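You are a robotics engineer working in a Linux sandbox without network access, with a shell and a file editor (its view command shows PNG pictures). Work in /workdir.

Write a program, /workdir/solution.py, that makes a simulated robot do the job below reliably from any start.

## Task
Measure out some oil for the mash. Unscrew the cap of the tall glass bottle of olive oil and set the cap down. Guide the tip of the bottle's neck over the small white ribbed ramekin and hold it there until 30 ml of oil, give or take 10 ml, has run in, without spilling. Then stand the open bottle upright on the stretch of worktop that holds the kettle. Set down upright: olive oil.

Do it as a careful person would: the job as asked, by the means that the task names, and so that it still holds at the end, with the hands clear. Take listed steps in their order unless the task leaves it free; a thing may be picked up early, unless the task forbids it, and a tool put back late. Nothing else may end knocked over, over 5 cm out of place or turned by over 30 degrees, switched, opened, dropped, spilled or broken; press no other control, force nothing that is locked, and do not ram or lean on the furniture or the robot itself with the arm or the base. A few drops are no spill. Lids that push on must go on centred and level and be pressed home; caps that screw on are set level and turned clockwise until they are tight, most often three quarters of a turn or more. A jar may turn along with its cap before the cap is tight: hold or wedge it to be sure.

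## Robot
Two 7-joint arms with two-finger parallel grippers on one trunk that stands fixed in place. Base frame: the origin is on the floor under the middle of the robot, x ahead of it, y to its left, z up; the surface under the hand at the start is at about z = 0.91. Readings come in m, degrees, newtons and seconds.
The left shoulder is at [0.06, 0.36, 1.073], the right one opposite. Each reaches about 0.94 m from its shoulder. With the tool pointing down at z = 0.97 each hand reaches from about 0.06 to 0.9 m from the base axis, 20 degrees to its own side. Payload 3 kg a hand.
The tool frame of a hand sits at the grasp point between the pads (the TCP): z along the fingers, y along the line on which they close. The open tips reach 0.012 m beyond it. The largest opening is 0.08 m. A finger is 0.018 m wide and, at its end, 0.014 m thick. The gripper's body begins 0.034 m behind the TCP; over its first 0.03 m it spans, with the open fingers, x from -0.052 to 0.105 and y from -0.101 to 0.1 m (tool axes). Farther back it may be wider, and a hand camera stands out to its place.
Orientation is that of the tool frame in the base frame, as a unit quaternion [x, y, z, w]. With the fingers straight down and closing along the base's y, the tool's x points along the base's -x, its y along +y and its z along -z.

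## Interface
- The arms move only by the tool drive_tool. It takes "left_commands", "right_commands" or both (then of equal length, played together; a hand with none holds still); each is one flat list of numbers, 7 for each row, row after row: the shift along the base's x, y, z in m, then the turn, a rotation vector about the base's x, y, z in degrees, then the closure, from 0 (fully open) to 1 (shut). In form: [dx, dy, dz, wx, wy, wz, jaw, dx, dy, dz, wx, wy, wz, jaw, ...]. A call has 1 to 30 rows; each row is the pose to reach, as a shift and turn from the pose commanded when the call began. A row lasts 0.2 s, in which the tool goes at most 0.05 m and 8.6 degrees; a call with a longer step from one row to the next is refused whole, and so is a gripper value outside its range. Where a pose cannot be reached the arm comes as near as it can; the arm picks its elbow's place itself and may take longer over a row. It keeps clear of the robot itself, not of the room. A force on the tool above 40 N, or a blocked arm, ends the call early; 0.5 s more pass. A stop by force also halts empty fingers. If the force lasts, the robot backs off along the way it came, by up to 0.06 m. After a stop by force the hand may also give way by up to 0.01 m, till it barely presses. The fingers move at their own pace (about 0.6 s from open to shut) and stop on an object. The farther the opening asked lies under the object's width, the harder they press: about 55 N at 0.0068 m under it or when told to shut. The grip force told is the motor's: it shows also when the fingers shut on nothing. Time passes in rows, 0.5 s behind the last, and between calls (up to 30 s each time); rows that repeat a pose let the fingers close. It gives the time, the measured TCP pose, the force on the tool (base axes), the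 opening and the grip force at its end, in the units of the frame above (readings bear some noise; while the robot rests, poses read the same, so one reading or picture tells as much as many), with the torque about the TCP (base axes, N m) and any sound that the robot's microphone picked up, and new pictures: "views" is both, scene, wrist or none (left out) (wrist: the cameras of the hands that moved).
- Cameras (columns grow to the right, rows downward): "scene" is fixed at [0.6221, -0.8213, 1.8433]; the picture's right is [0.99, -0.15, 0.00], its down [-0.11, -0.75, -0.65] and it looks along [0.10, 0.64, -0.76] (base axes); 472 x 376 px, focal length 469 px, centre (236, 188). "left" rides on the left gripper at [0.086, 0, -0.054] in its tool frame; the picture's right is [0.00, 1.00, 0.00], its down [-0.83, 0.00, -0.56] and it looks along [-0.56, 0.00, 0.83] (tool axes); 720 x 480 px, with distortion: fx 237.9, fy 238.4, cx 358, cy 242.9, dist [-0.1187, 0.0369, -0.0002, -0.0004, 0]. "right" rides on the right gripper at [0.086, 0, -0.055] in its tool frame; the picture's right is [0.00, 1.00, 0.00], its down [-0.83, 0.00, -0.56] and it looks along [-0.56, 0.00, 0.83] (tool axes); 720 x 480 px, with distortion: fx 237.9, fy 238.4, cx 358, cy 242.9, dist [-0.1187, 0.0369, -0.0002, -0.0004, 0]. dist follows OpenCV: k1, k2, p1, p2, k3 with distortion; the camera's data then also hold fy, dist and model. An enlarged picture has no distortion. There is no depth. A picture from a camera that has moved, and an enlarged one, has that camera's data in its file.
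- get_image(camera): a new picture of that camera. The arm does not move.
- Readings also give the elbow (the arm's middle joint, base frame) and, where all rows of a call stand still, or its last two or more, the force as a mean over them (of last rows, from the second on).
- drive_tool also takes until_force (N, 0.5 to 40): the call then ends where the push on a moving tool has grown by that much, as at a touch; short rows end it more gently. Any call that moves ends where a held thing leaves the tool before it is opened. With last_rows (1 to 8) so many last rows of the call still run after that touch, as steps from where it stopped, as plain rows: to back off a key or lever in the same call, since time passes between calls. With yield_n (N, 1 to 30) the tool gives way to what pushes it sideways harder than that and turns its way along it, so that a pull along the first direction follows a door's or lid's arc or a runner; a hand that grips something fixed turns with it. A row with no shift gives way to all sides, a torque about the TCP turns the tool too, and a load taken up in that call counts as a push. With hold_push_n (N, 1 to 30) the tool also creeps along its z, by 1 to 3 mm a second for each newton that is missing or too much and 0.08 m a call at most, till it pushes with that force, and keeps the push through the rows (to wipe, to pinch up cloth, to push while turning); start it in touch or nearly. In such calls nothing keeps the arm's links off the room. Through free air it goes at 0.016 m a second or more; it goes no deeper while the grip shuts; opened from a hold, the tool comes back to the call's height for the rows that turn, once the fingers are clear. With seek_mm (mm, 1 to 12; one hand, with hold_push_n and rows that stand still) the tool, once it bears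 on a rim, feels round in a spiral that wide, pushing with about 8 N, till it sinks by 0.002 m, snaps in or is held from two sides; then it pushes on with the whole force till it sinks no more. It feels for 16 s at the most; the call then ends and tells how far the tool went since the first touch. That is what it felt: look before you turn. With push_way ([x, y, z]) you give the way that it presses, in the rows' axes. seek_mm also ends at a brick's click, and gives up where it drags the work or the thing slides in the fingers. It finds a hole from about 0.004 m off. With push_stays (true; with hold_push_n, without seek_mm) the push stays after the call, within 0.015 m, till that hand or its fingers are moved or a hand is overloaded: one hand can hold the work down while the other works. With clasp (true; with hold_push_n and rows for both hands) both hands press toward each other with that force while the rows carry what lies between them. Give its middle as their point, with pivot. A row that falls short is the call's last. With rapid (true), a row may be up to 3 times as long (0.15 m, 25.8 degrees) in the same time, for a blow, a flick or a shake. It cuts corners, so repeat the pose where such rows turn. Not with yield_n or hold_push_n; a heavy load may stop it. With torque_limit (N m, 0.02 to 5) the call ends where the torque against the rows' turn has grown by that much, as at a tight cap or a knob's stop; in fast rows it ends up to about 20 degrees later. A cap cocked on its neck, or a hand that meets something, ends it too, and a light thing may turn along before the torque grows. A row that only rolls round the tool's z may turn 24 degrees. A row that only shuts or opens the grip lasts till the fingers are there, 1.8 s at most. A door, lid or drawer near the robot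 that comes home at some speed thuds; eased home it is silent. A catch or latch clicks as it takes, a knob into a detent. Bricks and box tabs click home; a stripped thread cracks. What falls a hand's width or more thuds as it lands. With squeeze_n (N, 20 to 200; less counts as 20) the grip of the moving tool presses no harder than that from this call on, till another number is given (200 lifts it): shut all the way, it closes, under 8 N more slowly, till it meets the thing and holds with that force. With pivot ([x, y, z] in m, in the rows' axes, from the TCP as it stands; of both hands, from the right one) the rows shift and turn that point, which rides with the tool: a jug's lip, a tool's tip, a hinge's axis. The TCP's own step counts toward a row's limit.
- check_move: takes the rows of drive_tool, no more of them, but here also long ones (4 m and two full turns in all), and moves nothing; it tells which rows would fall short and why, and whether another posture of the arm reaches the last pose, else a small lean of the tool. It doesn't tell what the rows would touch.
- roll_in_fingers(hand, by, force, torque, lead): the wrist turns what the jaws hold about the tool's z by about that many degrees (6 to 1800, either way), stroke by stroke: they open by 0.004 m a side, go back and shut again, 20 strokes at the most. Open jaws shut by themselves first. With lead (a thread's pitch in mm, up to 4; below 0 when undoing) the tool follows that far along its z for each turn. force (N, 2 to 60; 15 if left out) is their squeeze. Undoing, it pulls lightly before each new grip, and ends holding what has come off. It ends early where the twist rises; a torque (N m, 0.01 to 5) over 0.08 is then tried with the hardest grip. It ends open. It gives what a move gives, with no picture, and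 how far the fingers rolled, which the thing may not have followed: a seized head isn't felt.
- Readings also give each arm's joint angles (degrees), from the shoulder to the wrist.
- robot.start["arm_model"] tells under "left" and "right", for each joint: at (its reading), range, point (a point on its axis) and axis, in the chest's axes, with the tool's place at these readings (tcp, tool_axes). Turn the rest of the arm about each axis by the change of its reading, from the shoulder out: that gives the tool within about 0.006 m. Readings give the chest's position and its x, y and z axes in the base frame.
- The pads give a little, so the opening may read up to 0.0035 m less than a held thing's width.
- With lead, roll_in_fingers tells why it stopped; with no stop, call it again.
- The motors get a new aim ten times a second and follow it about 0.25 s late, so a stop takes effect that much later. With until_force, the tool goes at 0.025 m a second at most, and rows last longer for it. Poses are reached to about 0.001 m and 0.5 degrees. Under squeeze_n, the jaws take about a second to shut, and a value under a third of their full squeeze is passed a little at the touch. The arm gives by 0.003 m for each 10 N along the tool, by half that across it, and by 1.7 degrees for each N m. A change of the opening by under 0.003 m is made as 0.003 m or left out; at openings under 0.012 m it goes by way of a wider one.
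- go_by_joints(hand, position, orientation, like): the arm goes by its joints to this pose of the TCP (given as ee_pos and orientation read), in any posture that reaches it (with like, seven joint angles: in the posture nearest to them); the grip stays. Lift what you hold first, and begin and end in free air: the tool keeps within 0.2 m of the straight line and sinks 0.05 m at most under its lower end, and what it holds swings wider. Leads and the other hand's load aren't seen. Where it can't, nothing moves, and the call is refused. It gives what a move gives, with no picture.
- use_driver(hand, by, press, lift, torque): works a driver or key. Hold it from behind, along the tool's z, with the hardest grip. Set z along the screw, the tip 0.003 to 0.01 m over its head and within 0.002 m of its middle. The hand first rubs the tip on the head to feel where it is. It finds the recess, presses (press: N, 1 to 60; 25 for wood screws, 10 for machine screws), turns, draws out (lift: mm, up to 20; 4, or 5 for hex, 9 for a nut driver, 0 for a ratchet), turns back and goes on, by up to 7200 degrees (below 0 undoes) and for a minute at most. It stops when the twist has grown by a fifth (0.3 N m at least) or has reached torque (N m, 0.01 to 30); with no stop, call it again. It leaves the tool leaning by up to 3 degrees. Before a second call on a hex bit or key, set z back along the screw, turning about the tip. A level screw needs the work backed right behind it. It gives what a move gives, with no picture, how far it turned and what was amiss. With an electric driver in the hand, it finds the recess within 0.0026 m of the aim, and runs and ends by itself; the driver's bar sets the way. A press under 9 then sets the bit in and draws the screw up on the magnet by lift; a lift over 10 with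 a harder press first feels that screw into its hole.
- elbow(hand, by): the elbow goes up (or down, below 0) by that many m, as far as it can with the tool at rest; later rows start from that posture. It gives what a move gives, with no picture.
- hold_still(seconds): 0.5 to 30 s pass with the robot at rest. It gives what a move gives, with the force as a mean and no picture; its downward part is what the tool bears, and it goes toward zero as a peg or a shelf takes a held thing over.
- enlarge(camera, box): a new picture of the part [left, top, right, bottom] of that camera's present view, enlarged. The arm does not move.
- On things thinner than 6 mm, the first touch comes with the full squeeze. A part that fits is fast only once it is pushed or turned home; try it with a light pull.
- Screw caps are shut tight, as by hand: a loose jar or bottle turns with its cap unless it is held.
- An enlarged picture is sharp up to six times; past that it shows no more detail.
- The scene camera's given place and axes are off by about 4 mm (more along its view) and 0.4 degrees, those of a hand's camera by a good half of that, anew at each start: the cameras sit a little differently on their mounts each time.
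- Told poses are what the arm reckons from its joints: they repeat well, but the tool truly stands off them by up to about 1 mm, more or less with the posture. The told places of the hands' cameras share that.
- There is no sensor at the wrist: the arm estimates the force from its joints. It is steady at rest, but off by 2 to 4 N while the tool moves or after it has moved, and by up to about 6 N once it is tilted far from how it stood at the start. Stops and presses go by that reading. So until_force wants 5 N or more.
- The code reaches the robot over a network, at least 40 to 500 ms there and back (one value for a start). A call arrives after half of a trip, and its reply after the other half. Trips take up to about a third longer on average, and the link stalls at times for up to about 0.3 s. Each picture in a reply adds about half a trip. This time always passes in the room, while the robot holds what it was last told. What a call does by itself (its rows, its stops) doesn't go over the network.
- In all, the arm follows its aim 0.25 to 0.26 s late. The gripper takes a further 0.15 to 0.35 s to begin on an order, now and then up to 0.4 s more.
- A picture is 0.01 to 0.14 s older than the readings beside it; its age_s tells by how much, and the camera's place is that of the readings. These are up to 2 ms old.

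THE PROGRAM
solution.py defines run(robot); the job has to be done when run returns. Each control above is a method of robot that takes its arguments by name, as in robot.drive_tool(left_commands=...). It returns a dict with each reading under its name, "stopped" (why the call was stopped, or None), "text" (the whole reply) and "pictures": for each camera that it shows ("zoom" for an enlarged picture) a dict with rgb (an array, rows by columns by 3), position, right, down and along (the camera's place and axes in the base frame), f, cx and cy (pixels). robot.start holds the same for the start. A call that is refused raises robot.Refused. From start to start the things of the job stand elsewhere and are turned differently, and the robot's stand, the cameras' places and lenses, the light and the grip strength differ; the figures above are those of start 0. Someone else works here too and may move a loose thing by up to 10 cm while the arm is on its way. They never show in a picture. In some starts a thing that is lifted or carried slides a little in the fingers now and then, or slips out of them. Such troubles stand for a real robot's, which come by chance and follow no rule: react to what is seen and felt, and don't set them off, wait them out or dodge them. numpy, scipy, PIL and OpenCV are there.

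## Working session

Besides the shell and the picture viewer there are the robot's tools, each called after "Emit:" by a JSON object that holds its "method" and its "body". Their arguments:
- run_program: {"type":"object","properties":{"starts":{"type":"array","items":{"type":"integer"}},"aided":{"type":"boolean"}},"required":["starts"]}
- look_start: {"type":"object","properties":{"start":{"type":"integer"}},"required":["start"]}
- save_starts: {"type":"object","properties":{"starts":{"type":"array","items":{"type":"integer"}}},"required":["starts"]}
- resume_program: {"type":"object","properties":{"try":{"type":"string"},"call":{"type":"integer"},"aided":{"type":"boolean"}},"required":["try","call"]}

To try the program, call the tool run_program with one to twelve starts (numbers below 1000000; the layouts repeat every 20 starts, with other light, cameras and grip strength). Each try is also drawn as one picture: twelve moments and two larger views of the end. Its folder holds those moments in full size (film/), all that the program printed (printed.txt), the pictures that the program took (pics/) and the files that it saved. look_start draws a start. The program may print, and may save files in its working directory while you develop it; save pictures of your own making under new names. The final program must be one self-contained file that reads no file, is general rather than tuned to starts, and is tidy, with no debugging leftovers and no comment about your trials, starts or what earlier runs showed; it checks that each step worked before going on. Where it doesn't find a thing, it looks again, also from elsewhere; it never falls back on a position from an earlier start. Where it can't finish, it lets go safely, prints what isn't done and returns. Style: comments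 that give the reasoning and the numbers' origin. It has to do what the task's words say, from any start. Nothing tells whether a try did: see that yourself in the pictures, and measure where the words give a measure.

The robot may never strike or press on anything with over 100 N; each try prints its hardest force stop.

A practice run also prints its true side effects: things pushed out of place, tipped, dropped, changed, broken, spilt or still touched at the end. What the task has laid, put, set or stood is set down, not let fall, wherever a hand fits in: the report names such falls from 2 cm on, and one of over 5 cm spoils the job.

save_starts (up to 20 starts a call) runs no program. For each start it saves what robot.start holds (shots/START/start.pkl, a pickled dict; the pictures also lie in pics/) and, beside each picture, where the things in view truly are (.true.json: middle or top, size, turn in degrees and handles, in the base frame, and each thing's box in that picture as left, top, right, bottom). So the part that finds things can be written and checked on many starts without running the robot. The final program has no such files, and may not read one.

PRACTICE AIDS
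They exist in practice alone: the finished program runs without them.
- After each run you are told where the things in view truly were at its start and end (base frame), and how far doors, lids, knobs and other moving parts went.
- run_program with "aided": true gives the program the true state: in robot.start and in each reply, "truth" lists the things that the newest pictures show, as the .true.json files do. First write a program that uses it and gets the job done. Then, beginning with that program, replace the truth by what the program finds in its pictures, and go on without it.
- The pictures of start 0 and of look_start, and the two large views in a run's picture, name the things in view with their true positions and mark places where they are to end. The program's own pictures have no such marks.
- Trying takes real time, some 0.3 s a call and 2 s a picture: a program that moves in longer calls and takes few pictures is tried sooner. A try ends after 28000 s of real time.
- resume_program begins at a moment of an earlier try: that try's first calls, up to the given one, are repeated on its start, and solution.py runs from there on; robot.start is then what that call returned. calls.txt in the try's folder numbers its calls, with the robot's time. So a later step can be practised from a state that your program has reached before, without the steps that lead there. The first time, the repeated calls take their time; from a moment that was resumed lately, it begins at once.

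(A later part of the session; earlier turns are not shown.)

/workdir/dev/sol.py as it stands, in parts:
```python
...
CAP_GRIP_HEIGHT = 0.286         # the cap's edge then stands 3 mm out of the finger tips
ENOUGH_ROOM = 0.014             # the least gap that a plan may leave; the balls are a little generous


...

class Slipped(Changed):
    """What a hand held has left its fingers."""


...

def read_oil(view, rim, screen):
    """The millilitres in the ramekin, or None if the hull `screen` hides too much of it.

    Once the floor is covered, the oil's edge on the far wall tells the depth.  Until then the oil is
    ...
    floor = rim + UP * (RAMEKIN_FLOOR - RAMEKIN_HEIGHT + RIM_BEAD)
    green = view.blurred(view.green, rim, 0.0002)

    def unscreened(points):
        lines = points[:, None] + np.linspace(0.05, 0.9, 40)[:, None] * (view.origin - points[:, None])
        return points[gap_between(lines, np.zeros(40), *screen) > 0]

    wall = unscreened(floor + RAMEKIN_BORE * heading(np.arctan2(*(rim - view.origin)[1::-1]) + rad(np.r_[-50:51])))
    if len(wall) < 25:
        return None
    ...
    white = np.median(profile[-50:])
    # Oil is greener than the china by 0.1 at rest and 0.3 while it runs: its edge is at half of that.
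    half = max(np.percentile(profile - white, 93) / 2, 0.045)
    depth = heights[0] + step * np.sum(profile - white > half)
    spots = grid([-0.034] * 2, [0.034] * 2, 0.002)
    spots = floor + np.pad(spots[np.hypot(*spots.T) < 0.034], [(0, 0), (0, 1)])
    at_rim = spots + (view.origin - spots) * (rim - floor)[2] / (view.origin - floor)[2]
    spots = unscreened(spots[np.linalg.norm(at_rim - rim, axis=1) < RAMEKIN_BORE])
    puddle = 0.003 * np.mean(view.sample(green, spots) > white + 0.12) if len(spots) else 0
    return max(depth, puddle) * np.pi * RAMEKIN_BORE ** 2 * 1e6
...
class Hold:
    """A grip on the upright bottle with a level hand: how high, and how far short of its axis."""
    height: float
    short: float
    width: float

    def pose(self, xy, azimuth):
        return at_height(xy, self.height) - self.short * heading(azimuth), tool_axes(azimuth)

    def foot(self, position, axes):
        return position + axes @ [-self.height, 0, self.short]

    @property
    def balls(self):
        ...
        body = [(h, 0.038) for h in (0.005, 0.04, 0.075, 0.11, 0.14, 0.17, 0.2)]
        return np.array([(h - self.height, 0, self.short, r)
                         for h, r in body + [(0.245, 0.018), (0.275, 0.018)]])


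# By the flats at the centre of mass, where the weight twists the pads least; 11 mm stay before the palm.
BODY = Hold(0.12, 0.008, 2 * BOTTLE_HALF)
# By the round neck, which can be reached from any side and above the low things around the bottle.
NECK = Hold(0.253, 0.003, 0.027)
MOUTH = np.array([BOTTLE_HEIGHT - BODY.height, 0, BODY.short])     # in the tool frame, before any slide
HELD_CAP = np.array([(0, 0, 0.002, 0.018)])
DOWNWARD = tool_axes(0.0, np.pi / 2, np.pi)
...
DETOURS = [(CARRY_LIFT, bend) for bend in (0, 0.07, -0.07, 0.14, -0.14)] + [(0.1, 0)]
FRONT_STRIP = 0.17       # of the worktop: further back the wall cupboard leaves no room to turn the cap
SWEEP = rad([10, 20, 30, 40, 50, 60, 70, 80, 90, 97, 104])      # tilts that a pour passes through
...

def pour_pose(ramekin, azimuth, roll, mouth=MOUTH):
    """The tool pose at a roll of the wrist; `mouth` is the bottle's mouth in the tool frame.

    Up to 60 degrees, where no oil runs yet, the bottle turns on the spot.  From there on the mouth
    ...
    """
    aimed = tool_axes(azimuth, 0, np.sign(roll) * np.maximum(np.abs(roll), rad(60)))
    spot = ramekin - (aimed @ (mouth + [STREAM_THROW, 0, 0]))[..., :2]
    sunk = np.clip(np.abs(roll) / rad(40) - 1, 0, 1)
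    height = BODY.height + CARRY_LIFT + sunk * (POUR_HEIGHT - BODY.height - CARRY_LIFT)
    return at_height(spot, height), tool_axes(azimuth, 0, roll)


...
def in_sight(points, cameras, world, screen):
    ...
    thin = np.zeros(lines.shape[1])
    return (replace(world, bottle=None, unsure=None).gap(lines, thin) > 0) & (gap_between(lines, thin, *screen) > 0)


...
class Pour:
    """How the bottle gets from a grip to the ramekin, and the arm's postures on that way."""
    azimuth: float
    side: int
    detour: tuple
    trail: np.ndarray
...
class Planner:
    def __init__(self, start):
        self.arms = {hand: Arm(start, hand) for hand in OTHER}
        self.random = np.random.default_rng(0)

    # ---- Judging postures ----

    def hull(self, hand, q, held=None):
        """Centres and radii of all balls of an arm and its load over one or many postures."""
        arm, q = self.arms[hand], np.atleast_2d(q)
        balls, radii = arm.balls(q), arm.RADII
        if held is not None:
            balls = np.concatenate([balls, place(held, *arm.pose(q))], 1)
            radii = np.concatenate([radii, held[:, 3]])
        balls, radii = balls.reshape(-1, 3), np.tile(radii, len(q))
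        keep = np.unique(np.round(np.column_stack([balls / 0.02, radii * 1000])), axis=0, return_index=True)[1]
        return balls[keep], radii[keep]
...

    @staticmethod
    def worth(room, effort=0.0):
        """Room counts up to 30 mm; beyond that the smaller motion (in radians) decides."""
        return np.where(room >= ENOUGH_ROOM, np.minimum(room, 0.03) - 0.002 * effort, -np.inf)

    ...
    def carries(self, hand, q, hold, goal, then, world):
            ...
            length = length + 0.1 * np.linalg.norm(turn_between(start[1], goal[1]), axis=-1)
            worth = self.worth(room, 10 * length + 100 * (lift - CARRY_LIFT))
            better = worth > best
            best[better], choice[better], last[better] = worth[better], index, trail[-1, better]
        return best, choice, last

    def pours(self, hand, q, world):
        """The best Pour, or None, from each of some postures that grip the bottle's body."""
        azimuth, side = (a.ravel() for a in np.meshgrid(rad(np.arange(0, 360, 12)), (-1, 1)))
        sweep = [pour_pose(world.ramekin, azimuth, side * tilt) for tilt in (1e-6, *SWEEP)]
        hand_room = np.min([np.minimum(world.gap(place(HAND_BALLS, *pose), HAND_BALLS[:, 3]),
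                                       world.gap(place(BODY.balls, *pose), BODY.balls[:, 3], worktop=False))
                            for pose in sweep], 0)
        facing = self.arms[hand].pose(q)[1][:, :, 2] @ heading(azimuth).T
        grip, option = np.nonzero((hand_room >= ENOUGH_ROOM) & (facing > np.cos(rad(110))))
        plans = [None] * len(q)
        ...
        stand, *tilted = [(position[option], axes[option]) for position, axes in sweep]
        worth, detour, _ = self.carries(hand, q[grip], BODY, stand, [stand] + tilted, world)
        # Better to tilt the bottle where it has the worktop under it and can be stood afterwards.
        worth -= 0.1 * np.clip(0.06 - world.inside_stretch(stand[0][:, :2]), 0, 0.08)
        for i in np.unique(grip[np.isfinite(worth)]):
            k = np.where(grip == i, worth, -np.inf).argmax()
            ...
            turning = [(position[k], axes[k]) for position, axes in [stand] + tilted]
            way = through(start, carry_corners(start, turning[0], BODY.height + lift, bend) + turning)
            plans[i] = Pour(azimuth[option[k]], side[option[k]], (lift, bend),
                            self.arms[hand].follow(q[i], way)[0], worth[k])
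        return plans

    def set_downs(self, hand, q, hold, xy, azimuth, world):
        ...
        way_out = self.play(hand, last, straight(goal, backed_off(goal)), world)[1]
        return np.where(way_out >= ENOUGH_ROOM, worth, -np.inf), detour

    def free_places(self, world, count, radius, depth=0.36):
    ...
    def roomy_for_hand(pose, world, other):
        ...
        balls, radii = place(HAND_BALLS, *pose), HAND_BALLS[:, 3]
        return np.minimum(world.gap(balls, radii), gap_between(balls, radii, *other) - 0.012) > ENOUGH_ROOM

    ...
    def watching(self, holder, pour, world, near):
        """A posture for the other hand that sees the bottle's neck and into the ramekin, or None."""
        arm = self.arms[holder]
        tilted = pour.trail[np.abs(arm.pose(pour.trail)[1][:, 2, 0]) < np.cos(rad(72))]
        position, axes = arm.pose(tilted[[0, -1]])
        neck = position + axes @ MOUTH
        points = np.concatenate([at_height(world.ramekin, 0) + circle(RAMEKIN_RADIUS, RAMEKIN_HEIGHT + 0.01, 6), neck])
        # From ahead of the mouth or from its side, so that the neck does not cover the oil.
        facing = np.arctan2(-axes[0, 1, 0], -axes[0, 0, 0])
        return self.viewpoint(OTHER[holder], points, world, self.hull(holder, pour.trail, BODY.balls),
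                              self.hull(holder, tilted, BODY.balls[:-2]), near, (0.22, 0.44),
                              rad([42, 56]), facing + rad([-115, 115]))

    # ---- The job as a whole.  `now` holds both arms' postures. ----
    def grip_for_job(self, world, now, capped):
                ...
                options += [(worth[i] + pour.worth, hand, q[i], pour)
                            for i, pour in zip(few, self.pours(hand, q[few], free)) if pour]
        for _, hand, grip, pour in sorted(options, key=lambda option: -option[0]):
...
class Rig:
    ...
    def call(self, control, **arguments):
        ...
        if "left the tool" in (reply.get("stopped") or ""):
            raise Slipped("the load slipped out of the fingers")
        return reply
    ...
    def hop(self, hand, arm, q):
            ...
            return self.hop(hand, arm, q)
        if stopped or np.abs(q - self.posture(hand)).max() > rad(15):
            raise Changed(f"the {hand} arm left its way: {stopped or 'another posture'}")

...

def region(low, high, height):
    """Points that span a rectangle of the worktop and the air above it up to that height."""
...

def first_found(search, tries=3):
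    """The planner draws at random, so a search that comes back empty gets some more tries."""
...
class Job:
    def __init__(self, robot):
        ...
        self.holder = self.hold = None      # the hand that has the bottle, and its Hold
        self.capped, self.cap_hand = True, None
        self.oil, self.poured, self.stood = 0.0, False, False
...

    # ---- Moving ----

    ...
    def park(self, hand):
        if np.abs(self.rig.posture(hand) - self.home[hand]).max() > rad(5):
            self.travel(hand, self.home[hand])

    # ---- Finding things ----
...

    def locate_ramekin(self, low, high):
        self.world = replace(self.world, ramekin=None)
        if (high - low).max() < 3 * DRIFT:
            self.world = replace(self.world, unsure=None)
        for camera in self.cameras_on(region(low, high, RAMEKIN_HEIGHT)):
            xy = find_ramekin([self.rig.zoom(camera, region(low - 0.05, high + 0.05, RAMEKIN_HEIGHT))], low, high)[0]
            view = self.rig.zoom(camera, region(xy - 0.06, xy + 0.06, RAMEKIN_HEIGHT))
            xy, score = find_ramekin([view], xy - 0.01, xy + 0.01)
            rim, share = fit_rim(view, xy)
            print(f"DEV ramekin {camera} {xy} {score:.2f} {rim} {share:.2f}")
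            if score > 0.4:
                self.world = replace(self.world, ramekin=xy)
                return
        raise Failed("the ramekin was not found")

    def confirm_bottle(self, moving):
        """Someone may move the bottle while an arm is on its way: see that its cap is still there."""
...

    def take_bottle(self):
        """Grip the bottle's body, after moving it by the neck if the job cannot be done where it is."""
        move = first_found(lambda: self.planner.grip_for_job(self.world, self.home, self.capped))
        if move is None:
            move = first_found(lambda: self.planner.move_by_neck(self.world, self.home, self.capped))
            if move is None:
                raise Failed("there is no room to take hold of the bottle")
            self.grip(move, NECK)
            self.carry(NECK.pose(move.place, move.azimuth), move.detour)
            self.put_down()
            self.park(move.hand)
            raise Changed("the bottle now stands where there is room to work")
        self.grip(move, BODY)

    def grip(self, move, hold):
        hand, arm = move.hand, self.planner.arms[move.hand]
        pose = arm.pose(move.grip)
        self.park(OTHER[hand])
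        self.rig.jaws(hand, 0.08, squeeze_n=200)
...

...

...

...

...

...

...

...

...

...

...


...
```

View /workdir/dev/a.png

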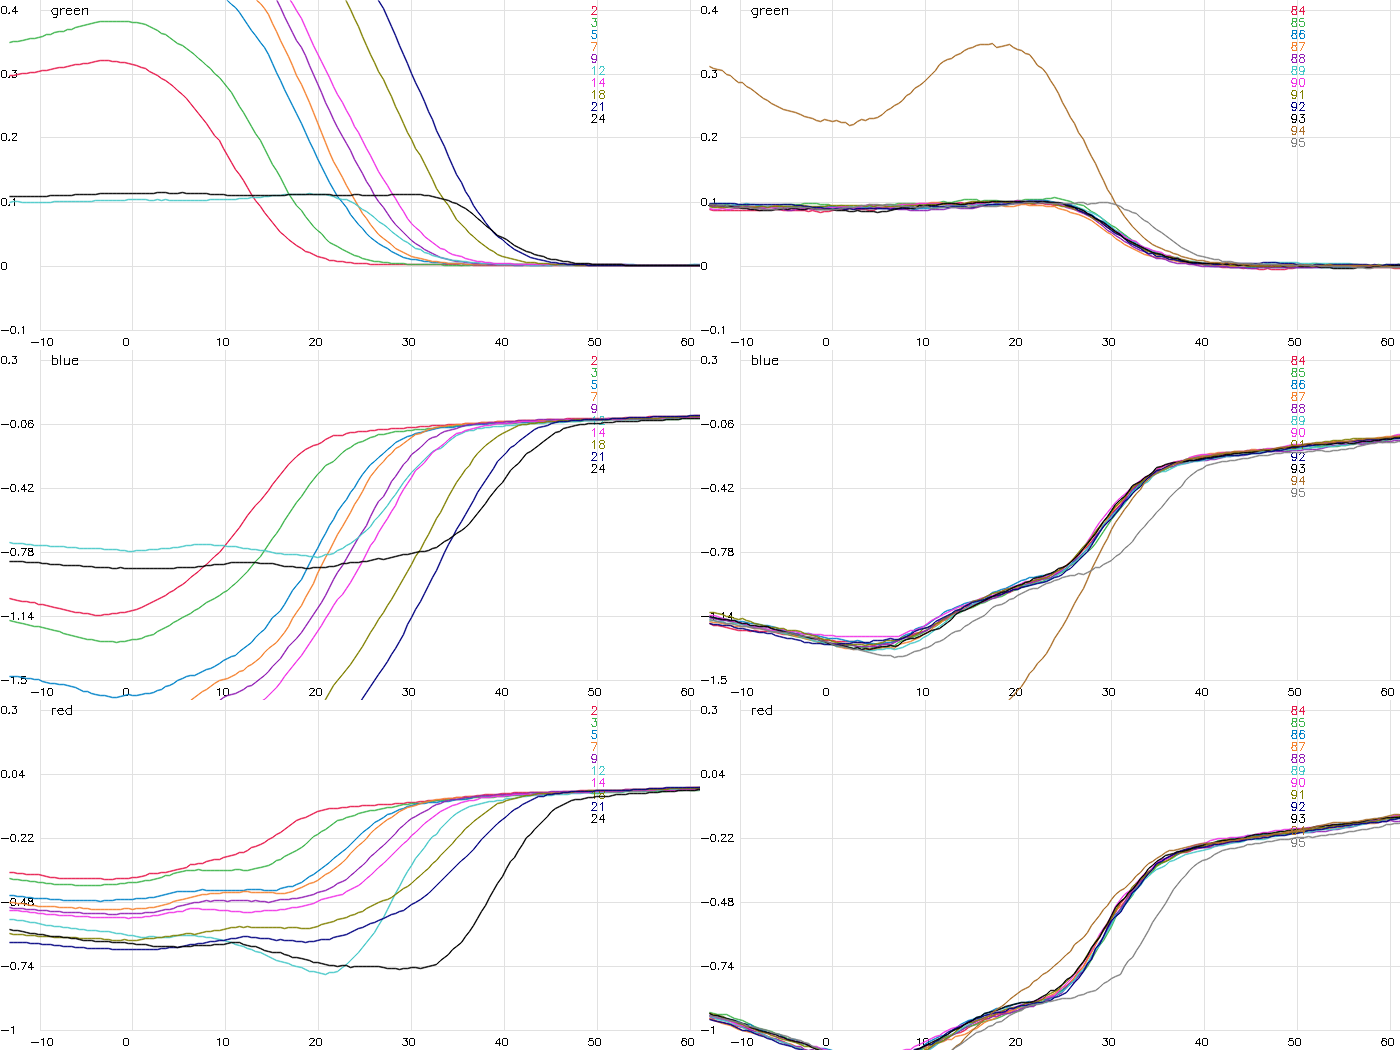

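```bash
cd /workdir; cp -r dev/src dev/src_ctx4; python3 - <<'EOF'
import re
def sub(path, pairs):
    s=open(path).read()
    for a,b in pairs:
        assert s.count(a)==1,(path,a,s.count(a))
        s=s.replace(a,b)
    open(path,'w').write(s)

sub('dev/src/40_vision.py',[
('''def read_oil(view, rim, screen):
    """The millilitres in the ramekin, or None if the hull `screen` hides too much of it.
''','''def unscreened(view, points, screen):
    """Those of the points that the hull `screen` does not hide from the camera."""
    lines = points[:, None] + np.linspace(0.05, 0.9, 40)[:, None] * (view.origin - points[:, None])
    return points[gap_between(lines, np.zeros(40), *screen) > 0]


def read_oil(view, rim, screen):
    """The millilitres in the ramekin, or None if the hull `screen` hides too much of it.
'''),
('''    green = view.blurred(view.green, rim, 0.0002)

    def unscreened(points):
        lines = points[:, None] + np.linspace(0.05, 0.9, 40)[:, None] * (view.origin - points[:, None])
        return points[gap_between(lines, np.zeros(40), *screen) > 0]

    wall = unscreened(floor + RAMEKIN_BORE * heading(np.arctan2(*(rim - view.origin)[1::-1]) + rad(np.r_[-50:51])))
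''','''    green = view.blurred(view.green, rim, 0.0002)
    far_side = np.arctan2(*(rim - view.origin)[1::-1]) + rad(np.r_[-50:51])
    wall = unscreened(view, floor + RAMEKIN_BORE * heading(far_side), screen)
'''),
('''    # Oil is greener than the china by 0.1 at rest and 0.3 while it runs: its edge is at half of that.
    half = max(np.percentile(profile - white, 93) / 2, 0.045)
    depth = heights[0] + step * np.sum(profile - white > half)
''','''    # Oil is greener than the china by 0.1, and by more while it runs; its edge is where half of that is left.
    depth = heights[0] + step * np.sum(profile - white > 0.05)
'''),
('''    spots = unscreened(spots[np.linalg.norm(at_rim - rim, axis=1) < RAMEKIN_BORE])
''','''    spots = unscreened(view, spots[np.linalg.norm(at_rim - rim, axis=1) < RAMEKIN_BORE], screen)
'''),
])

sub('dev/src/00_head.py',[
('''ENOUGH_ROOM = 0.014             # the least gap that a plan may leave; the balls are a little generous
''','''ENOUGH_ROOM = 0.014             # the gap that a plan should leave: things are seen to about 5 mm
'''),
('''class Slipped(Changed):
    """What a hand held has left its fingers."""
''',''),
])
s=open('dev/src/00_head.py').read().rstrip('\n')+'\n'; open('dev/src/00_head.py','w').write(s)

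sub('dev/src/50_plan.py',[
('''    """A grip on the upright bottle with a level hand: how high, and how far short of its axis."""
    height: float
    short: float
    width: float

    def pose(self, xy, azimuth):
        return at_height(xy, self.height) - self.short * heading(azimuth), tool_axes(azimuth)

    def foot(self, position, axes):
        return position + axes @ [-self.height, 0, self.short]
''','''    """How the bottle sits in a hand."""
    height: float       # of the TCP on the bottle
    short: float        # how far the TCP stays short of its axis
    pitch: float        # how far below level the fingers point when it is upright
    width: float        # of the glass between the pads

    def pose(self, xy, azimuth):
        """The tool pose, from that side, in which the bottle stands at that place."""
        return at_height(xy, self.height) - self.short * heading(azimuth), tool_axes(azimuth, self.pitch)

    def point(self, height):
        """The point of the bottle's axis at that height, in the tool frame."""
        along, cos, sin = height - self.height, np.cos(self.pitch), np.sin(self.pitch)
        return np.array([along * cos + self.short * sin, 0, self.short * cos - along * sin])

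    def foot(self, position, axes):
        return position + axes @ self.point(0)
'''),
('''        return np.array([(h - self.height, 0, self.short, r)
                         for h, r in body + [(0.245, 0.018), (0.275, 0.018)]])
''','''        return np.array([(*self.point(h), r) for h, r in body + [(0.245, 0.018), (0.275, 0.018)]])
'''),
('''# By the flats at the centre of mass, where the weight twists the pads least; 11 mm stay before the palm.
BODY = Hold(0.12, 0.008, 2 * BOTTLE_HALF)
''','''# By the flats at the centre of mass, where the weight twists the pads least.  The flats bulge a little,
# so the pads have to be near their middle; 7 mm stay between the glass and the palm.
BODY = Hold(0.12, 0.004, 0.0, 2 * BOTTLE_HALF)
'''),
('''NECK = Hold(0.253, 0.003, 0.027)
MOUTH = np.array([BOTTLE_HEIGHT - BODY.height, 0, BODY.short])     # in the tool frame, before any slide
''','''NECK = Hold(0.253, 0.003, 0.0, 0.027)
'''),
('''def pour_pose(ramekin, azimuth, roll, mouth=MOUTH):
    """The tool pose at a roll of the wrist; `mouth` is the bottle's mouth in the tool frame.
''','''def stream_offset(hold, azimuth, roll):
    """From the TCP to where the oil lands (x, y) at that roll of the wrist, or at 60 degrees at least."""
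    axes = tool_axes(azimuth, 0, np.sign(roll) * np.maximum(np.abs(roll), rad(60)))
    return (axes @ hold.point(BOTTLE_HEIGHT + STREAM_THROW))[..., :2]


def pour_pose(ramekin, hold, azimuth, roll):
    """The tool pose at a roll of the wrist.
'''),
('''    aimed = tool_axes(azimuth, 0, np.sign(roll) * np.maximum(np.abs(roll), rad(60)))
    spot = ramekin - (aimed @ (mouth + [STREAM_THROW, 0, 0]))[..., :2]
    sunk = np.clip(np.abs(roll) / rad(40) - 1, 0, 1)
    height = BODY.height + CARRY_LIFT + sunk * (POUR_HEIGHT - BODY.height - CARRY_LIFT)
    return at_height(spot, height), tool_axes(azimuth, 0, roll)
''','''    height = np.interp(np.abs(roll), rad([40, 80]), [hold.height + CARRY_LIFT, POUR_HEIGHT])
    return at_height(ramekin - stream_offset(hold, azimuth, roll), height), tool_axes(azimuth, 0, roll)
'''),
('''    return (replace(world, bottle=None, unsure=None).gap(lines, thin) > 0) & (gap_between(lines, thin, *screen) > 0)
''','''    kitchen = replace(world, bottle=None, unsure=None)
    return (kitchen.gap(lines, thin) > 0) & (gap_between(lines, thin, *screen) > 0)
'''),
('''    """How the bottle gets from a grip to the ramekin, and the arm's postures on that way."""
    azimuth: float
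''','''    """How the bottle gets from a grip to the ramekin, and the arm's postures on that way."""
    hold: Hold
    azimuth: float
'''),
('''        self.random = np.random.default_rng(0)

''','''        self.random = np.random.default_rng(0)
        self.enough = ENOUGH_ROOM

    def find(self, search, *arguments, least=0.005):
        """What a search finds.  It draws at random, so it gets more tries, the last ones with less room."""
        for self.enough in [ENOUGH_ROOM] * 2 + list(np.linspace(ENOUGH_ROOM, least, 4 if least < ENOUGH_ROOM else 1)):
            found = search(*arguments)
            if found is not None:
                break
        self.enough = ENOUGH_ROOM
        return found

'''),
('''    @staticmethod
    def worth(room, effort=0.0):
''','''    def worth(self, room, effort=0.0):
'''),
('''np.where(room >= ENOUGH_ROOM, np.minimum(room, 0.03)''','''np.where(room >= self.enough, np.minimum(room, 0.03)'''),
('''            worth = self.worth(room, 10 * length + 100 * (lift - CARRY_LIFT))
''','''            worth = self.worth(room, 10 * length + 100 * (lift - CARRY_LIFT))
            # Better to have the worktop under the bottle, in case it slips or has to be stood.
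            worth -= 0.06 * sum(np.clip(0.06 - world.inside_stretch(p[:, :2]), 0, 0.08) for p, _ in corners[1:])
'''),
('''    def pours(self, hand, q, world):
''','''    def pours(self, hand, q, hold, world):
'''),
('''pour_pose(world.ramekin, azimuth, side * tilt) for''','''pour_pose(world.ramekin, hold, azimuth, side * tilt) for'''),
('''world.gap(place(BODY.balls, *pose), BODY.balls[:, 3], worktop=False))''','''world.gap(place(hold.balls, *pose), hold.balls[:, 3], worktop=False))'''),
('''(hand_room >= ENOUGH_ROOM) &''','''(hand_room >= self.enough) &'''),
('''        worth, detour, _ = self.carries(hand, q[grip], BODY, stand, [stand] + tilted, world)
        # Better to tilt the bottle where it has the worktop under it and can be stood afterwards.
        worth -= 0.1 * np.clip(0.06 - world.inside_stretch(stand[0][:, :2]), 0, 0.08)
''','''        worth, detour, _ = self.carries(hand, q[grip], hold, stand, [stand] + tilted, world)
'''),
('''            way = through(start, carry_corners(start, turning[0], BODY.height + lift, bend) + turning)
            plans[i] = Pour(azimuth[option[k]], side[option[k]], (lift, bend),
                            self.arms[hand].follow(q[i], way)[0], worth[k])
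        return plans
''','''            way = through(start, carry_corners(start, turning[0], hold.height + lift, bend) + turning)
            plans[i] = Pour(hold, azimuth[option[k]], side[option[k]], (lift, bend),
                            self.arms[hand].follow(q[i], [start] + way)[0], worth[k])
        return plans

    def pour(self, hand, q, hold, world):
        return self.pours(hand, q[None], hold, world)[0]
'''),
('''np.where(way_out >= ENOUGH_ROOM, worth, -np.inf), detour
''','''np.where(way_out >= self.enough, worth, -np.inf), detour

    def stand(self, hand, q, hold, world):
        """A Move that stands the held bottle at a roomy place nearby, best right where it is, or None."""
        position, axes = self.arms[hand].pose(q)
        here = hold.foot(position, axes)[:2]
        xy = self.free_places(world, 2000, 0.06)
        xy = xy[np.argsort(np.linalg.norm(xy - here, axis=1))[(np.linspace(0, 0.99, 300) ** 3 * len(xy)).astype(int)]]
        if min(world.inside_stretch(here), world.distance(at_height(here, 0.01), worktop=False)) > 0.05:
            xy[0] = here
        azimuth = np.arctan2(axes[1, 2], axes[0, 2]) + self.random.normal(0, 3 * np.linalg.norm(xy - here, axis=1))
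        worth, detour = self.set_downs(hand, np.tile(q, (len(xy), 1)), hold, xy, azimuth, world)
        if (xy[0] == here).all() and np.isfinite(worth[0]):
            return Move(hand, q, here, azimuth[0])
        best = worth.argmax()
        return Move(hand, q, xy[best], azimuth[best], DETOURS[detour[best]]) if np.isfinite(worth[best]) else None
'''),
('''    @staticmethod
    def roomy_for_hand(pose, world, other):''','''    def roomy_for_hand(self, pose, world, other):'''),
('''gap_between(balls, radii, *other) - 0.012) > ENOUGH_ROOM''','''gap_between(balls, radii, *other) - 0.012) > self.enough'''),
('''        """A posture for the other hand that sees the bottle's neck and into the ramekin, or None."""
        arm = self.arms[holder]
        tilted = pour.trail[np.abs(arm.pose(pour.trail)[1][:, 2, 0]) < np.cos(rad(72))]
        position, axes = arm.pose(tilted[[0, -1]])
        neck = position + axes @ MOUTH
        points = np.concatenate([at_height(world.ramekin, 0) + circle(RAMEKIN_RADIUS, RAMEKIN_HEIGHT + 0.01, 6), neck])
        # From ahead of the mouth or from its side, so that the neck does not cover the oil.
        facing = np.arctan2(-axes[0, 1, 0], -axes[0, 0, 0])
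        return self.viewpoint(OTHER[holder], points, world, self.hull(holder, pour.trail, BODY.balls),
                              self.hull(holder, tilted, BODY.balls[:-2]), near, (0.22, 0.44),
                              rad([42, 56]), facing + rad([-115, 115]))
''','''        """A posture for the other hand that sees into the ramekin before and during the pour, or None."""
        bottle_axis = self.arms[holder].pose(pour.trail)[1][:, :, 0]
        moments = np.abs(bottle_axis[:, 2]) < np.cos(rad(72))
        moments[0] = True
        rim = at_height(world.ramekin, 0) + circle(RAMEKIN_RADIUS, RAMEKIN_HEIGHT + 0.005, 8)
        # From ahead of the mouth or from its side, so that the neck does not cover the oil; steeply
        # enough to see the foot of the far wall over the near rim, and no steeper, which shortens it.
        facing = np.arctan2(-bottle_axis[-1, 1], -bottle_axis[-1, 0])
        return self.viewpoint(OTHER[holder], rim, world, self.hull(holder, pour.trail, pour.hold.balls),
                              self.hull(holder, pour.trail[moments], pour.hold.balls[:-1]), near, (0.2, 0.4),
                              rad([42, 56]), facing + rad([-115, 115]))
'''),
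('''self.pours(hand, q[few], free)) if pour]''','''self.pours(hand, q[few], BODY, free)) if pour]'''),
('''FRONT_STRIP = 0.17 ''','''FRONT_STRIP = 0.15 '''),
])

sub('dev/src/60_rig.py',[
('raise Slipped("the load','raise Changed("the load'),
('''        if stopped or np.abs(q - self.posture(hand)).max() > rad(15):
''','''        # Joints 1 and 3 can trade many degrees with little effect, so compare where the links are.
        if stopped or np.linalg.norm(arm.balls(q) - arm.balls(self.posture(hand)), axis=1).max() > 0.04:
'''),
])

s=open('dev/src/70_job.py').read()
def between(s,a,b,new):
    i=s.index(a); j=s.index(b,i) if b else len(s)
    return s[:i]+new+s[j:]
s=between(s,'def first_found(','    # ---- Moving ----','''class Gauge:
    """A resting hand's camera on the ramekin."""

    def __init__(self, rig, eye, xy):
        self.rig, self.eye = rig, eye
        self.box = rig.box(eye, region(xy - 0.06, xy + 0.06, RAMEKIN_HEIGHT))
        view = rig.look(eye, self.box)
        self.seen, self.score = find_ramekin([view], xy - 0.016, xy + 0.016)
        self.rim, share = fit_rim(view, self.seen)
        print(f"DEV gauge {self.rim} {self.score:.2f} {share:.2f} {self.rim[:2] - xy}")
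        if self.score < 0.4 or share < 0.5:
            raise Changed("the ramekin is no longer where it stood")

    def look(self, screen):
        """A new picture, which must show the ramekin in its place unless the hull `screen` hides it."""
        view = self.rig.look(self.eye, self.box)
        if len(unscreened(view, self.rim + circle(RAMEKIN_RADIUS, 0, 30), screen)) > 20:
            seen, score = find_ramekin([view], self.seen - 0.012, self.seen + 0.012)
            if score < 0.45 * self.score or np.linalg.norm(seen - self.seen) > 0.004:
                print(f"DEV gauge look {seen - self.seen} {score:.2f}")
                raise Changed("the ramekin has been moved")
        return view

    def read(self, screen):
        oil = read_oil(self.look(screen), self.rim, screen)
        if oil is None:
            raise Changed("the hand hides the oil")
        return oil


class Job:
    def __init__(self, robot):
        self.rig, self.planner = Rig(robot), Planner(robot.start)
        self.world = self.home = None
        self.holder = self.hold = None      # the hand that has the bottle, and its Hold
        self.camera_bias = None             # what that hand's camera made of the Hold when it was known
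        self.first_looks = {}               # where each camera saw the cap before an arm set out for it
        self.cap_hand = None
        self.oil, self.regrips = 0.0, 0
        self.unscrewed = self.poured = self.stood = False

    def open_steps(self):
        steps = {"unscrewing the cap": self.unscrewed, "setting the cap down": self.unscrewed and not self.cap_hand,
                 f"measuring the oil ({self.oil:.0f} ml so far)": self.poured, "standing the bottle": self.stood}
        return [step for step, done in steps.items() if not done]

    def do(self):
        self.survey()
        for _ in range(25):
            try:
                self.carry_on()
                return
            except Changed as change:
                print(f"Planning anew: {change}.")
                self.take_stock()
        raise Failed("the scene kept changing")

    def carry_on(self):
        """Do the steps that are still open."""
        if self.holder:
            self.right_bottle()
            if self.hold is NECK or self.wants_new_grip():
                self.regrips += 1
                self.stand_bottle()
        while not self.holder and not self.stood:
            self.take_bottle()
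        if not self.unscrewed:
            self.unscrew()
        if self.cap_hand:
            self.set_cap_down()
        if not self.poured:
            self.pour()
        if self.holder:
            self.stand_bottle()

    def take_stock(self):
        """After a surprise: see what the hands still hold and where the loose things are."""
        if self.holder and self.rig.gap(self.holder) < EMPTY:
            hand, pose = self.holder, self.rig.pose(self.holder)
            self.world = replace(self.world, bottle=self.hold.foot(*pose)[:2])
            self.holder = self.hold = None
            # The bottle stands beside the shut fingers, which would knock it over if they opened here.
            self.rig.move(hand, [backed_off(pose)], 0.01)
            self.rig.jaws(hand, 0.08)
        if self.cap_hand and self.rig.gap(self.cap_hand) < EMPTY:
            print("The cap slipped out of the fingers.")
            self.rig.jaws(self.cap_hand, 0.08)
            self.cap_hand = None
        if not self.holder:
            self.locate_bottle(self.world.bottle - DRIFT, self.world.bottle + DRIFT)
            self.stood = self.poured and self.world.inside_stretch(self.world.bottle) > 0.04
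        self.locate_ramekin(self.world.ramekin - DRIFT, self.world.ramekin + DRIFT)

    def clear_away(self):
        """Set down whatever the hands still hold and draw them back, as far as that can be done."""
        def bottle():
            if self.holder:
                self.right_bottle()
                self.stand_bottle()

        def cap():
            if self.cap_hand:
                self.set_cap_down()

        for step in (cap, bottle, bottle, cap, lambda: self.park("left"), lambda: self.park("right")):
            try:
                step()
            except (Failed, Changed, self.rig.robot.Refused) as reason:
                print(f"While clearing away: {reason}.")

''')
s=s.replace('self.capped','(not self.unscrewed)')
s=s.replace('''        if np.abs(self.rig.posture(hand) - self.home[hand]).max() > rad(5):
            self.travel(hand, self.home[hand])
''','''        arm = self.planner.arms[hand]
        if self.world and np.abs(arm.balls(self.rig.posture(hand)) - arm.balls(self.home[hand])).max() > 0.04:
            self.travel(hand, self.home[hand])
''')
s=s.replace('''find_cap(view, low, high, CAP_TOP) if (not self.unscrewed) else (None, 0)''','''(None, 0) if self.unscrewed else find_cap(view, low, high, CAP_TOP)''')
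s=s.replace('''            if (not self.unscrewed) and self.sees''','''            if not self.unscrewed and self.sees''')
s=between(s,'    def locate_ramekin(','    def confirm_bottle(','''    def locate_ramekin(self, low, high):
        for camera in self.cameras_on(region(low, high, RAMEKIN_HEIGHT)):
            view = self.rig.zoom(camera, region(low - 0.05, high + 0.05, RAMEKIN_HEIGHT))
            xy = find_ramekin([view], low, high)[0]
            view = self.rig.zoom(camera, region(xy - 0.06, xy + 0.06, RAMEKIN_HEIGHT))
            xy, score = find_ramekin([view], xy - 0.01, xy + 0.01)
            print(f"DEV ramekin {camera} {xy} {score:.2f}")
            if score > 0.4:
                self.world = replace(self.world, ramekin=xy)
                return
        raise Failed("the ramekin was not found")

''')
s=between(s,'    def take_bottle(','    # ---- The cap ----','''    def take_bottle(self):
        """Grip the bottle's body, or move it by the neck if the job cannot be done where it stands."""
        planner, situation = self.planner, (self.world, self.home, not self.unscrewed)
        for least in (ENOUGH_ROOM, 0.007):
            move = (planner.find(planner.grip_for_job, *situation, least=least)
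                    or planner.find(planner.move_by_neck, *situation, least=least))
            if move:
                break
        else:
            raise Failed("there is no room to take hold of the bottle")
        if move.place is None:
            self.grip(move, BODY)
        else:
            self.grip(move, NECK)
            self.carry(NECK.pose(move.place, move.azimuth), move.detour)
            self.put_down()
            self.park(move.hand)
            raise Changed("the bottle now stands where there is room to work")

    def grip(self, move, hold):
        hand, arm = move.hand, self.planner.arms[move.hand]
        pose = arm.pose(move.grip)
        self.park(OTHER[hand])
        self.rig.jaws(hand, 0.08, squeeze_n=200)
        self.first_looks = {}
        self.confirm_bottle(hand)
        ready = arm.follow(move.grip, straight(pose, backed_off(pose)))[0][-1]
        if not self.travel(hand, ready, lambda: self.confirm_bottle(hand)):
            raise Changed("there is no way to the bottle")
        # The jaws have 9 mm to spare on each side, so the hand's own camera has the last word on that.
        # The distance it judges no better than the earlier look did: take the mean.
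        ahead = pose[1][:2, 2]
        xy, score = centre_bottle(self.rig.look(hand), self.world.bottle, self.world.yaw)
        print(f"DEV centre {xy} {xy - self.world.bottle} {score:.2f}")
        if score < 0.15 or np.linalg.norm(xy - self.world.bottle) > 0.02:
            raise Changed("the bottle is not in front of the hand")
        pose = hold.pose(xy - ahead * (ahead @ (xy - self.world.bottle)) / 2, np.arctan2(ahead[1], ahead[0]))
        self.rig.move(hand, [backed_off(pose), backed_off(pose, BACK_OFF / 2)], 0.012)
        self.confirm_bottle(hand)
        self.rig.move(hand, [pose], 0.008)
        self.rig.jaws(hand, 0.0)
        # The pads give up to 3.5 mm; a grip askew on the corners would read wider.
        if not -0.005 < self.rig.gap(hand) - hold.width < 0.004:
            self.rig.jaws(hand, 0.08)
            self.rig.move(hand, [backed_off(pose)], 0.01)
            raise Changed("the fingers did not close on the glass as they should")
        self.holder, self.hold, self.stood = hand, hold, False
        # While the bottle is held, its yaw counts from the hand's.
        self.world = replace(self.world, bottle=None, yaw=self.world.yaw - self.azimuth())
        if hold is BODY:
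            seen, score = find_in_hand(self.rig.look(hand), self.rig.pose(hand))
            bias = seen - [hold.height, hold.short, hold.pitch]
            print(f"DEV bias {bias} {score:.2f}")
            self.camera_bias = np.clip(bias, -MOUNTING_ERROR, MOUNTING_ERROR) * (score > 0.25)

    def azimuth(self):
        ahead = self.rig.pose(self.holder)[1][:, 2]
        return np.arctan2(ahead[1], ahead[0])

    def has_slid(self):
        """Look how the bottle sits in the fingers, and take that over if it is clearly not as before."""
        if self.rig.gap(self.holder) < EMPTY:
            raise Changed("the bottle slipped out of the fingers")
        if self.hold is NECK:       # the bead under the cap rests on the fingers
            return False
        seen, score = find_in_hand(self.rig.look(self.holder), self.rig.pose(self.holder))
        hold = Hold(*(seen - self.camera_bias), self.hold.width)
        print(f"DEV hold {hold.height:.4f} {hold.short:.4f} {np.degrees(hold.pitch):.1f} {score:.2f}")
        # The picture tells the mouth's place to 4 mm and the pitch to 3 degrees.
        moved = np.linalg.norm(hold.point(BOTTLE_HEIGHT) - self.hold.point(BOTTLE_HEIGHT))
        if score < 0.25 or (moved < 0.008 and abs(hold.pitch - self.hold.pitch) < rad(5)):
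            return False
        self.hold = hold
        return True

    def wants_new_grip(self):
        """A bottle that has slid 25 mm or is working out of the finger tips might not bear another slide."""
        return not self.poured and self.regrips < 4 and (
            self.hold.height > BODY.height + 0.025 or abs(self.hold.pitch) > rad(7) or self.hold.short > 0.016)

    def carry(self, goal, detour, gauge=None):
        """Lift the bottle and take it to above the goal, in short legs so that a slide is soon noticed."""
        hand, (lift, bend) = self.holder, detour
        start = self.rig.pose(hand)
        for pose in through(start, carry_corners(start, goal, self.hold.height + lift, bend), 0.05, rad(20)):
            self.rig.move(hand, [pose], 0.012, rad(4))
            if self.has_slid():
                raise Changed("the bottle slid in the fingers")
            if gauge:
                gauge.look(self.hull(hand))

    def put_down(self):
        """Set the bottle upright where it is, lower it until it stands, let go and draw back."""
        self.has_slid()
        hand, hold = self.holder, self.hold
        foot = hold.foot(*self.rig.pose(hand))
        position, axes = hold.pose(foot, self.azimuth())
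        self.rig.move(hand, [(position + UP * np.clip(foot[2] - TOP, 0.006, 0.02), axes)], 0.006, rad(2))
        # 8 N is well above the force reading's wander; at 1.5 mm a row the late stop adds little.
        if not self.rig.touch_down(hand, hold.height - 0.015, 0.0015, 8):
            raise Failed("the bottle found no ground")
        pose = self.rig.pose(hand)
        self.world = replace(self.world, bottle=hold.foot(*pose)[:2], yaw=self.world.yaw + self.azimuth())
        self.holder = self.hold = None
        self.rig.jaws(hand, hold.width + 0.006)     # a bottle that leans a little settles between the pads
        self.rig.jaws(hand, 0.08)
        self.rig.move(hand, [backed_off(pose)], 0.01)
        xy, score = centre_bottle(self.rig.look(hand), self.world.bottle, self.world.yaw)
        print(f"DEV stood {xy} {xy - self.world.bottle} {score:.2f}")
        if score < 0.15:
            raise Changed("the bottle does not stand where it was let go")
        self.world, self.stood = replace(self.world, bottle=(xy + self.world.bottle) / 2), self.poured

    def stand_bottle(self):
        """Stand the bottle at the nearest roomy place on the kettle's worktop."""
        hand = self.holder
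        move = self.planner.find(self.planner.stand, hand, self.rig.posture(hand), self.hold, self.world, least=0)
        if move is None:
            raise Failed("there is no room to stand the bottle")
        self.park(OTHER[hand])
        if move.detour:
            self.carry(self.hold.pose(move.place, move.azimuth), move.detour)
        self.put_down()

''')
s=s.replace('''        q = first_found(lambda: self.planner.unscrewing(
            hand, xy, self.world, self.planner.hull(self.holder, self.rig.posture(self.holder)), self.rig.posture(hand)))
''','''        holding = self.planner.hull(self.holder, self.rig.posture(self.holder))
        q = self.planner.find(self.planner.unscrewing, hand, xy, self.world, holding, self.rig.posture(hand))
''')
s=s.replace('''(not self.unscrewed), self.cap_hand, self.rig.closure[hand] = False, hand, 1.0''','''self.unscrewed, self.cap_hand, self.rig.closure[hand] = True, hand, 1.0''')
s=between(s,'    def set_cap_down(','        self.rig.move(hand, [(at_height(xy, 0.026)','''    def set_cap_down(self):
        hand, holder, planner = self.cap_hand, OTHER[self.cap_hand], self.planner
        sweeps = [self.hull(holder)]
        pour = self.holder and planner.find(planner.pour, holder, self.rig.posture(holder), self.hold, self.world)
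        if pour:
            sweeps.insert(0, planner.hull(holder, pour.trail, self.hold.balls))
        for sweep in sweeps:
            q = planner.find(planner.cap_place, hand, self.world, sweeps[-1], sweep, self.rig.posture(hand))
            if q is not None and self.travel(hand, q):
                break
        else:
            raise Changed("there is no way to a place for the cap")
        position, axes = planner.arms[hand].pose(q)
        xy = position[:2]
''')
s=between(s,'    def pour(self)',None,'''    def pour(self):
        hand, eye, planner = self.holder, OTHER[self.holder], self.planner
        plan = planner.find(planner.pour, hand, self.rig.posture(hand), self.hold, self.world)
        post = plan and planner.find(planner.watching, hand, plan, self.world, self.rig.posture(eye))
        if post is None or not self.travel(eye, post):
            self.stand_bottle()
            raise Changed("the oil cannot be poured and watched from this grip")
        gauge = Gauge(self.rig, eye, self.world.ramekin)
        self.world = replace(self.world, ramekin=gauge.seen)

        def tilted(degrees):
            return pour_pose(gauge.seen, self.hold, plan.azimuth, plan.side * rad(degrees))

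        def tilt_to(degrees):
            """Roll the wrist that far, and keep the mouth over the ramekin if the bottle has slid."""
            way = [tilted(between) for between in np.arange(self.tilt() + 10, degrees, 10)] + [tilted(degrees)]
            self.rig.move(hand, way, 0.012, rad(4))
            gauge.look(self.hull(hand))
            if self.has_slid():
                way = through(self.rig.pose(hand), [tilted(degrees), tilted(100)])
                if planner.play(hand, self.rig.posture(hand), way, self.world, self.hold.balls, self.hull(eye))[1] < 0:
                    raise Changed("the bottle slid in the fingers")
                tilt_to(degrees)

        self.carry(tilted(1e-6), plan.detour, gauge)
        tilt_to(65)
        tilt = FIRST_TILT
        for _ in range(4):
            tilt_to(min(tilt, FIRST_TILT))
            self.rig.move(hand, [tilted(tilt)], 0.008, rad(1.5))
            try:
                tilt = self.meter(gauge, tilted, tilt) - 1.5
            finally:
                if self.rig.gap(hand) > EMPTY:
                    self.rig.drive(hand, through(self.rig.pose(hand), [tilted(self.tilt() - 14)], 0.02, rad(7)))
            self.rig.call("hold_still", seconds=2.0)    # for the last drops, and for the oil to settle
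            self.oil = gauge.read(self.hull(hand))
            print(f"DEV oil {self.oil:.1f}")
            if self.oil > DOSE - 5:
                break
        self.poured = abs(self.oil - DOSE) < 10
        if not self.poured:
            raise Failed(f"there are {self.oil:.0f} ml in the ramekin")
        self.right_bottle()

    def meter(self, gauge, tilted, tilt):
        """Tilt on in small steps until oil runs, and hold until it is time to stop; gives the last tilt.

        The thick oil comes 2 to 3 s after the tilt allows it.  Each degree then lets out about 22 ml,
        at first 4 ml a second and ever more slowly.
        """
        hand, readings, stepped = self.holder, [], self.rig.state["time"]
        while tilt < LAST_TILT:
            now, oil = self.rig.state["time"], gauge.read(self.hull(hand))
            rate = lead = 0.0
            if readings:
                then, before = next((entry for entry in readings[::-1] if now - entry[0] > 1.2), readings[0])
                rate = max(oil - before, 0) / (now - then)
                # A round takes 0.6 s and 2.5 trips over the link, stopping 0.5 s and 1.5 trips.  With
                # half a round on top, stopping now and after the next look miss by the same.
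                period = min(now - readings[-1][0], 2.2)
                lead = 0.5 + 0.6 * (period - 0.6) + period / 2
            readings.append((now, oil))
            self.oil = oil
            print(f"DEV t {now:.1f} tilt {tilt:.1f} {self.tilt():.2f} oil {oil:.1f} rate {rate:.1f} lead {lead:.1f}")
            if oil + rate * lead >= DOSE:
                break
            dry = oil < 1
            if dry or (rate < 0.5 and now - stepped > 3):
                # With the bottle under half full, nothing runs before 88 degrees.
                step = 0.5 if not dry else 0.6 if tilt > 88 else 1.5
                (p0, r0), (p1, r1) = tilted(tilt), tilted(tilt + step)
                row = [*(p1 - p0).tolist(), *np.degrees(turn_between(r0, r1)).tolist(), 1.0]
                self.rig.call("drive_tool", **{hand + "_commands": row * 3})
                tilt, stepped = tilt + step, self.rig.state["time"]
                if dry and self.has_slid():
                    break
            else:
                self.rig.call("hold_still", seconds=0.5)
        return tilt

    def tilt(self):
        """How many degrees the hand that holds the bottle is rolled."""
        axes = self.rig.pose(self.holder)[1]
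        return abs(np.degrees(np.arctan2(axes[2, 1], axes[2, 0])))

    def right_bottle(self):
        """Roll a tilted bottle upright, at first with its mouth staying where it is."""
        if self.tilt() < 5:
            return
        hand, azimuth = self.holder, self.azimuth()
        position, axes = self.rig.pose(hand)
        roll = rad(self.tilt()) * np.sign(-axes[2, 1])
        spot = position[:2] + stream_offset(self.hold, azimuth, roll)
        best = -np.inf
        for lift in (0, 0.03, 0.07):    # higher, if something has been moved to where the foot comes down
            poses = [pour_pose(spot, self.hold, azimuth, roll * share) for share in np.linspace(0.92, 1e-6, 12)]
            poses = [(p + UP * lift, r) for p, r in poses]
            room = self.planner.play(hand, self.rig.posture(hand), through((position, axes), poses),
                                     self.world, self.hold.balls)[1]
            if min(room, 0) > best + 0.003:
                way, best = poses, min(room, 0)
        self.rig.move(hand, way, 0.015, rad(8))
        self.has_slid()


def run(robot):
    job = Job(robot)
    try:
        job.do()
    except (Failed, Changed, robot.Refused) as reason:
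        print(f"Giving up: {reason}.")
    job.clear_away()
    if job.open_steps():
        print(f"Not done: {'; '.join(job.open_steps())}.")
    else:
        print(f"Done: {job.oil:.0f} ml of oil are in the ramekin, and the open bottle stands on the worktop.")
''')
s=s.replace('''def region(low''','''EMPTY = 0.015                   # fingers that read less than this hold nothing
FIRST_TILT, LAST_TILT = 80.0, 112.0     # degrees: the shoulder holds the oil back at first, and nothing at last
MOUNTING_ERROR = np.array([0.008, 0.008, rad(2)])     # the most that it makes of a Hold's numbers


def region(low''')
open('dev/src/70_job.py','w').write(s)
EOF
grep -n "first_found\|capped\|Slipped\|MOUTH" dev/src/*.py; sh dev/build.sh; python3 -m pyflakes dev/sol.py 2>/dev/null; python3 dev/tp.py 0 20
```

```text
dev/src/50_plan.py:354:    def grip_for_job(self, world, now, capped):
dev/src/50_plan.py:362:            if len(few) and (not capped or self.unscrewing(OTHER[hand], world.bottle, free, None, now[OTHER[hand]])
dev/src/50_plan.py:368:            if capped and (self.unscrewing(helper, world.bottle, free, holding, now[helper]) is None
dev/src/50_plan.py:376:    def move_by_neck(self, world, now, capped):
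dev/src/50_plan.py:401:                if self.grip_for_job(replace(world, bottle=move.place, yaw=yaw), now, capped):
0 [ 0.734 -0.205] [0.737 0.039] 0.2 5.9 6.1 right az -64 [ 25  29   8  89 -90  98 -62] route 3 neck -> [ 0.627 -0.213] az -37 (0.035, 0)
1 [ 0.605 -0.04 ] [ 0.696 -0.24 ] 2.2 2.2 2.3 left az 17 [  48   25    4  113 -106   78  -41] route 2 
2 [ 0.738 -0.226] [ 0.581 -0.098] 0.2 3.7 3.8 left az -8 [  42   47    5   60 -114   41  -65] route 2 neck -> [ 0.625 -0.242] az 15 (0.035, 0)
3 [0.579 0.043] [ 0.754 -0.005] 1.6 1.6 1.7 left az 37 [ 33  24  20 117 -95  96 -41] route 2 
4 [ 0.721 -0.234] [ 0.602 -0.127] 0.2 3.4 3.5 right az 44 [ 80  59 -95 126 152  88  75] route 2 neck -> [0.58 0.  ] az 75 (0.035, -0.07)
5 [ 0.642 -0.133] [0.765 0.094] 0.9 7.2 7.3 right az 44 [  8  -5   8 131 137  45  34] route 2 neck -> [ 0.627 -0.132] az 66 (0.035, 0)
6 [ 0.668 -0.253] [0.566 0.074] 0.1 5.7 5.9 right az -65 [ 25  15   6 108 -87  97 -56] route 3 neck -> [ 0.624 -0.206] az -65 (0.035, 0)
7 [ 0.664 -0.147] [ 0.532 -0.103] 1.8 1.8 2.0 left az -120 [23 61  1 53 86 95 65] route 3 
8 [ 0.503 -0.121] [0.69  0.055] 2.1 2.1 3.9 right az -85 [ 67  34 -20 101 -50 115 -42] route 4 
9 [0.632 0.14 ] [ 0.527 -0.144] 5.3 5.3 5.6 right az -12 [ 90  48 -49  95 -82  49 -45] route 3 
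10 [ 0.617 -0.077] [0.673 0.059] 1.7 1.7 1.9 left az -18 [  91   31  -52  116 -143   41   -3] route 2 
11 [ 0.59  -0.092] [ 0.736 -0.029] 1.9 1.9 3.1 right az -67 [ 44  34   6  98 -75 111 -45] route 3 
12 [ 0.657 -0.22 ] [ 0.628 -0.032] 0.1 3.7 4.0 right az -85 [ 47  31 -17  87 -69 111 -61] route 3 neck -> [ 0.627 -0.171] az -99 (0.035, 0)
13 [ 0.768 -0.089] [ 0.658 -0.119] 0.2 4.1 4.5 right az -36 [ 47  28 -16  91 -94  68 -60] route 3 neck -> [ 0.606 -0.007] az -44 (0.035, -0.07)
14 [ 0.66  -0.126] [ 0.674 -0.263] 1.7 1.7 1.8 left az 15 [  48   39    5   91 -107   75  -49] route 3 
15 [ 0.632 -0.059] [0.758 0.042] 1.7 1.7 1.8 left az -3 [  42   22    3  116 -131   60  -31] route 2 
16 [ 0.75  -0.087] [ 0.61  -0.106] 0.2 3.7 3.9 left az -60 [ 16  30  18  85 121  35  44] route 2 neck -> [ 0.621 -0.219] az -66 (0.035, 0.07)
17 [ 0.807 -0.098] [ 0.713 -0.216] 0.2 4.1 4.2 left az -57 [ 34  40  -7  69 124  36  56] route 2 neck -> [ 0.615 -0.073] az -58 (0.035, 0)
18 [ 0.722 -0.193] [0.652 0.066] 0.2 10.3 10.4 right az -82 [ 29  43   6  67 -84 117 -68] route 2 neck -> [ 0.627 -0.213] az -58 (0.035, 0)
19 [ 0.646 -0.335] [ 0.645 -0.088] 0.1 3.6 3.8 right az -71 [ 13  10  12 116 -88  96 -54] route 2 neck -> [ 0.628 -0.264] az -74 (0.035, 0)
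```

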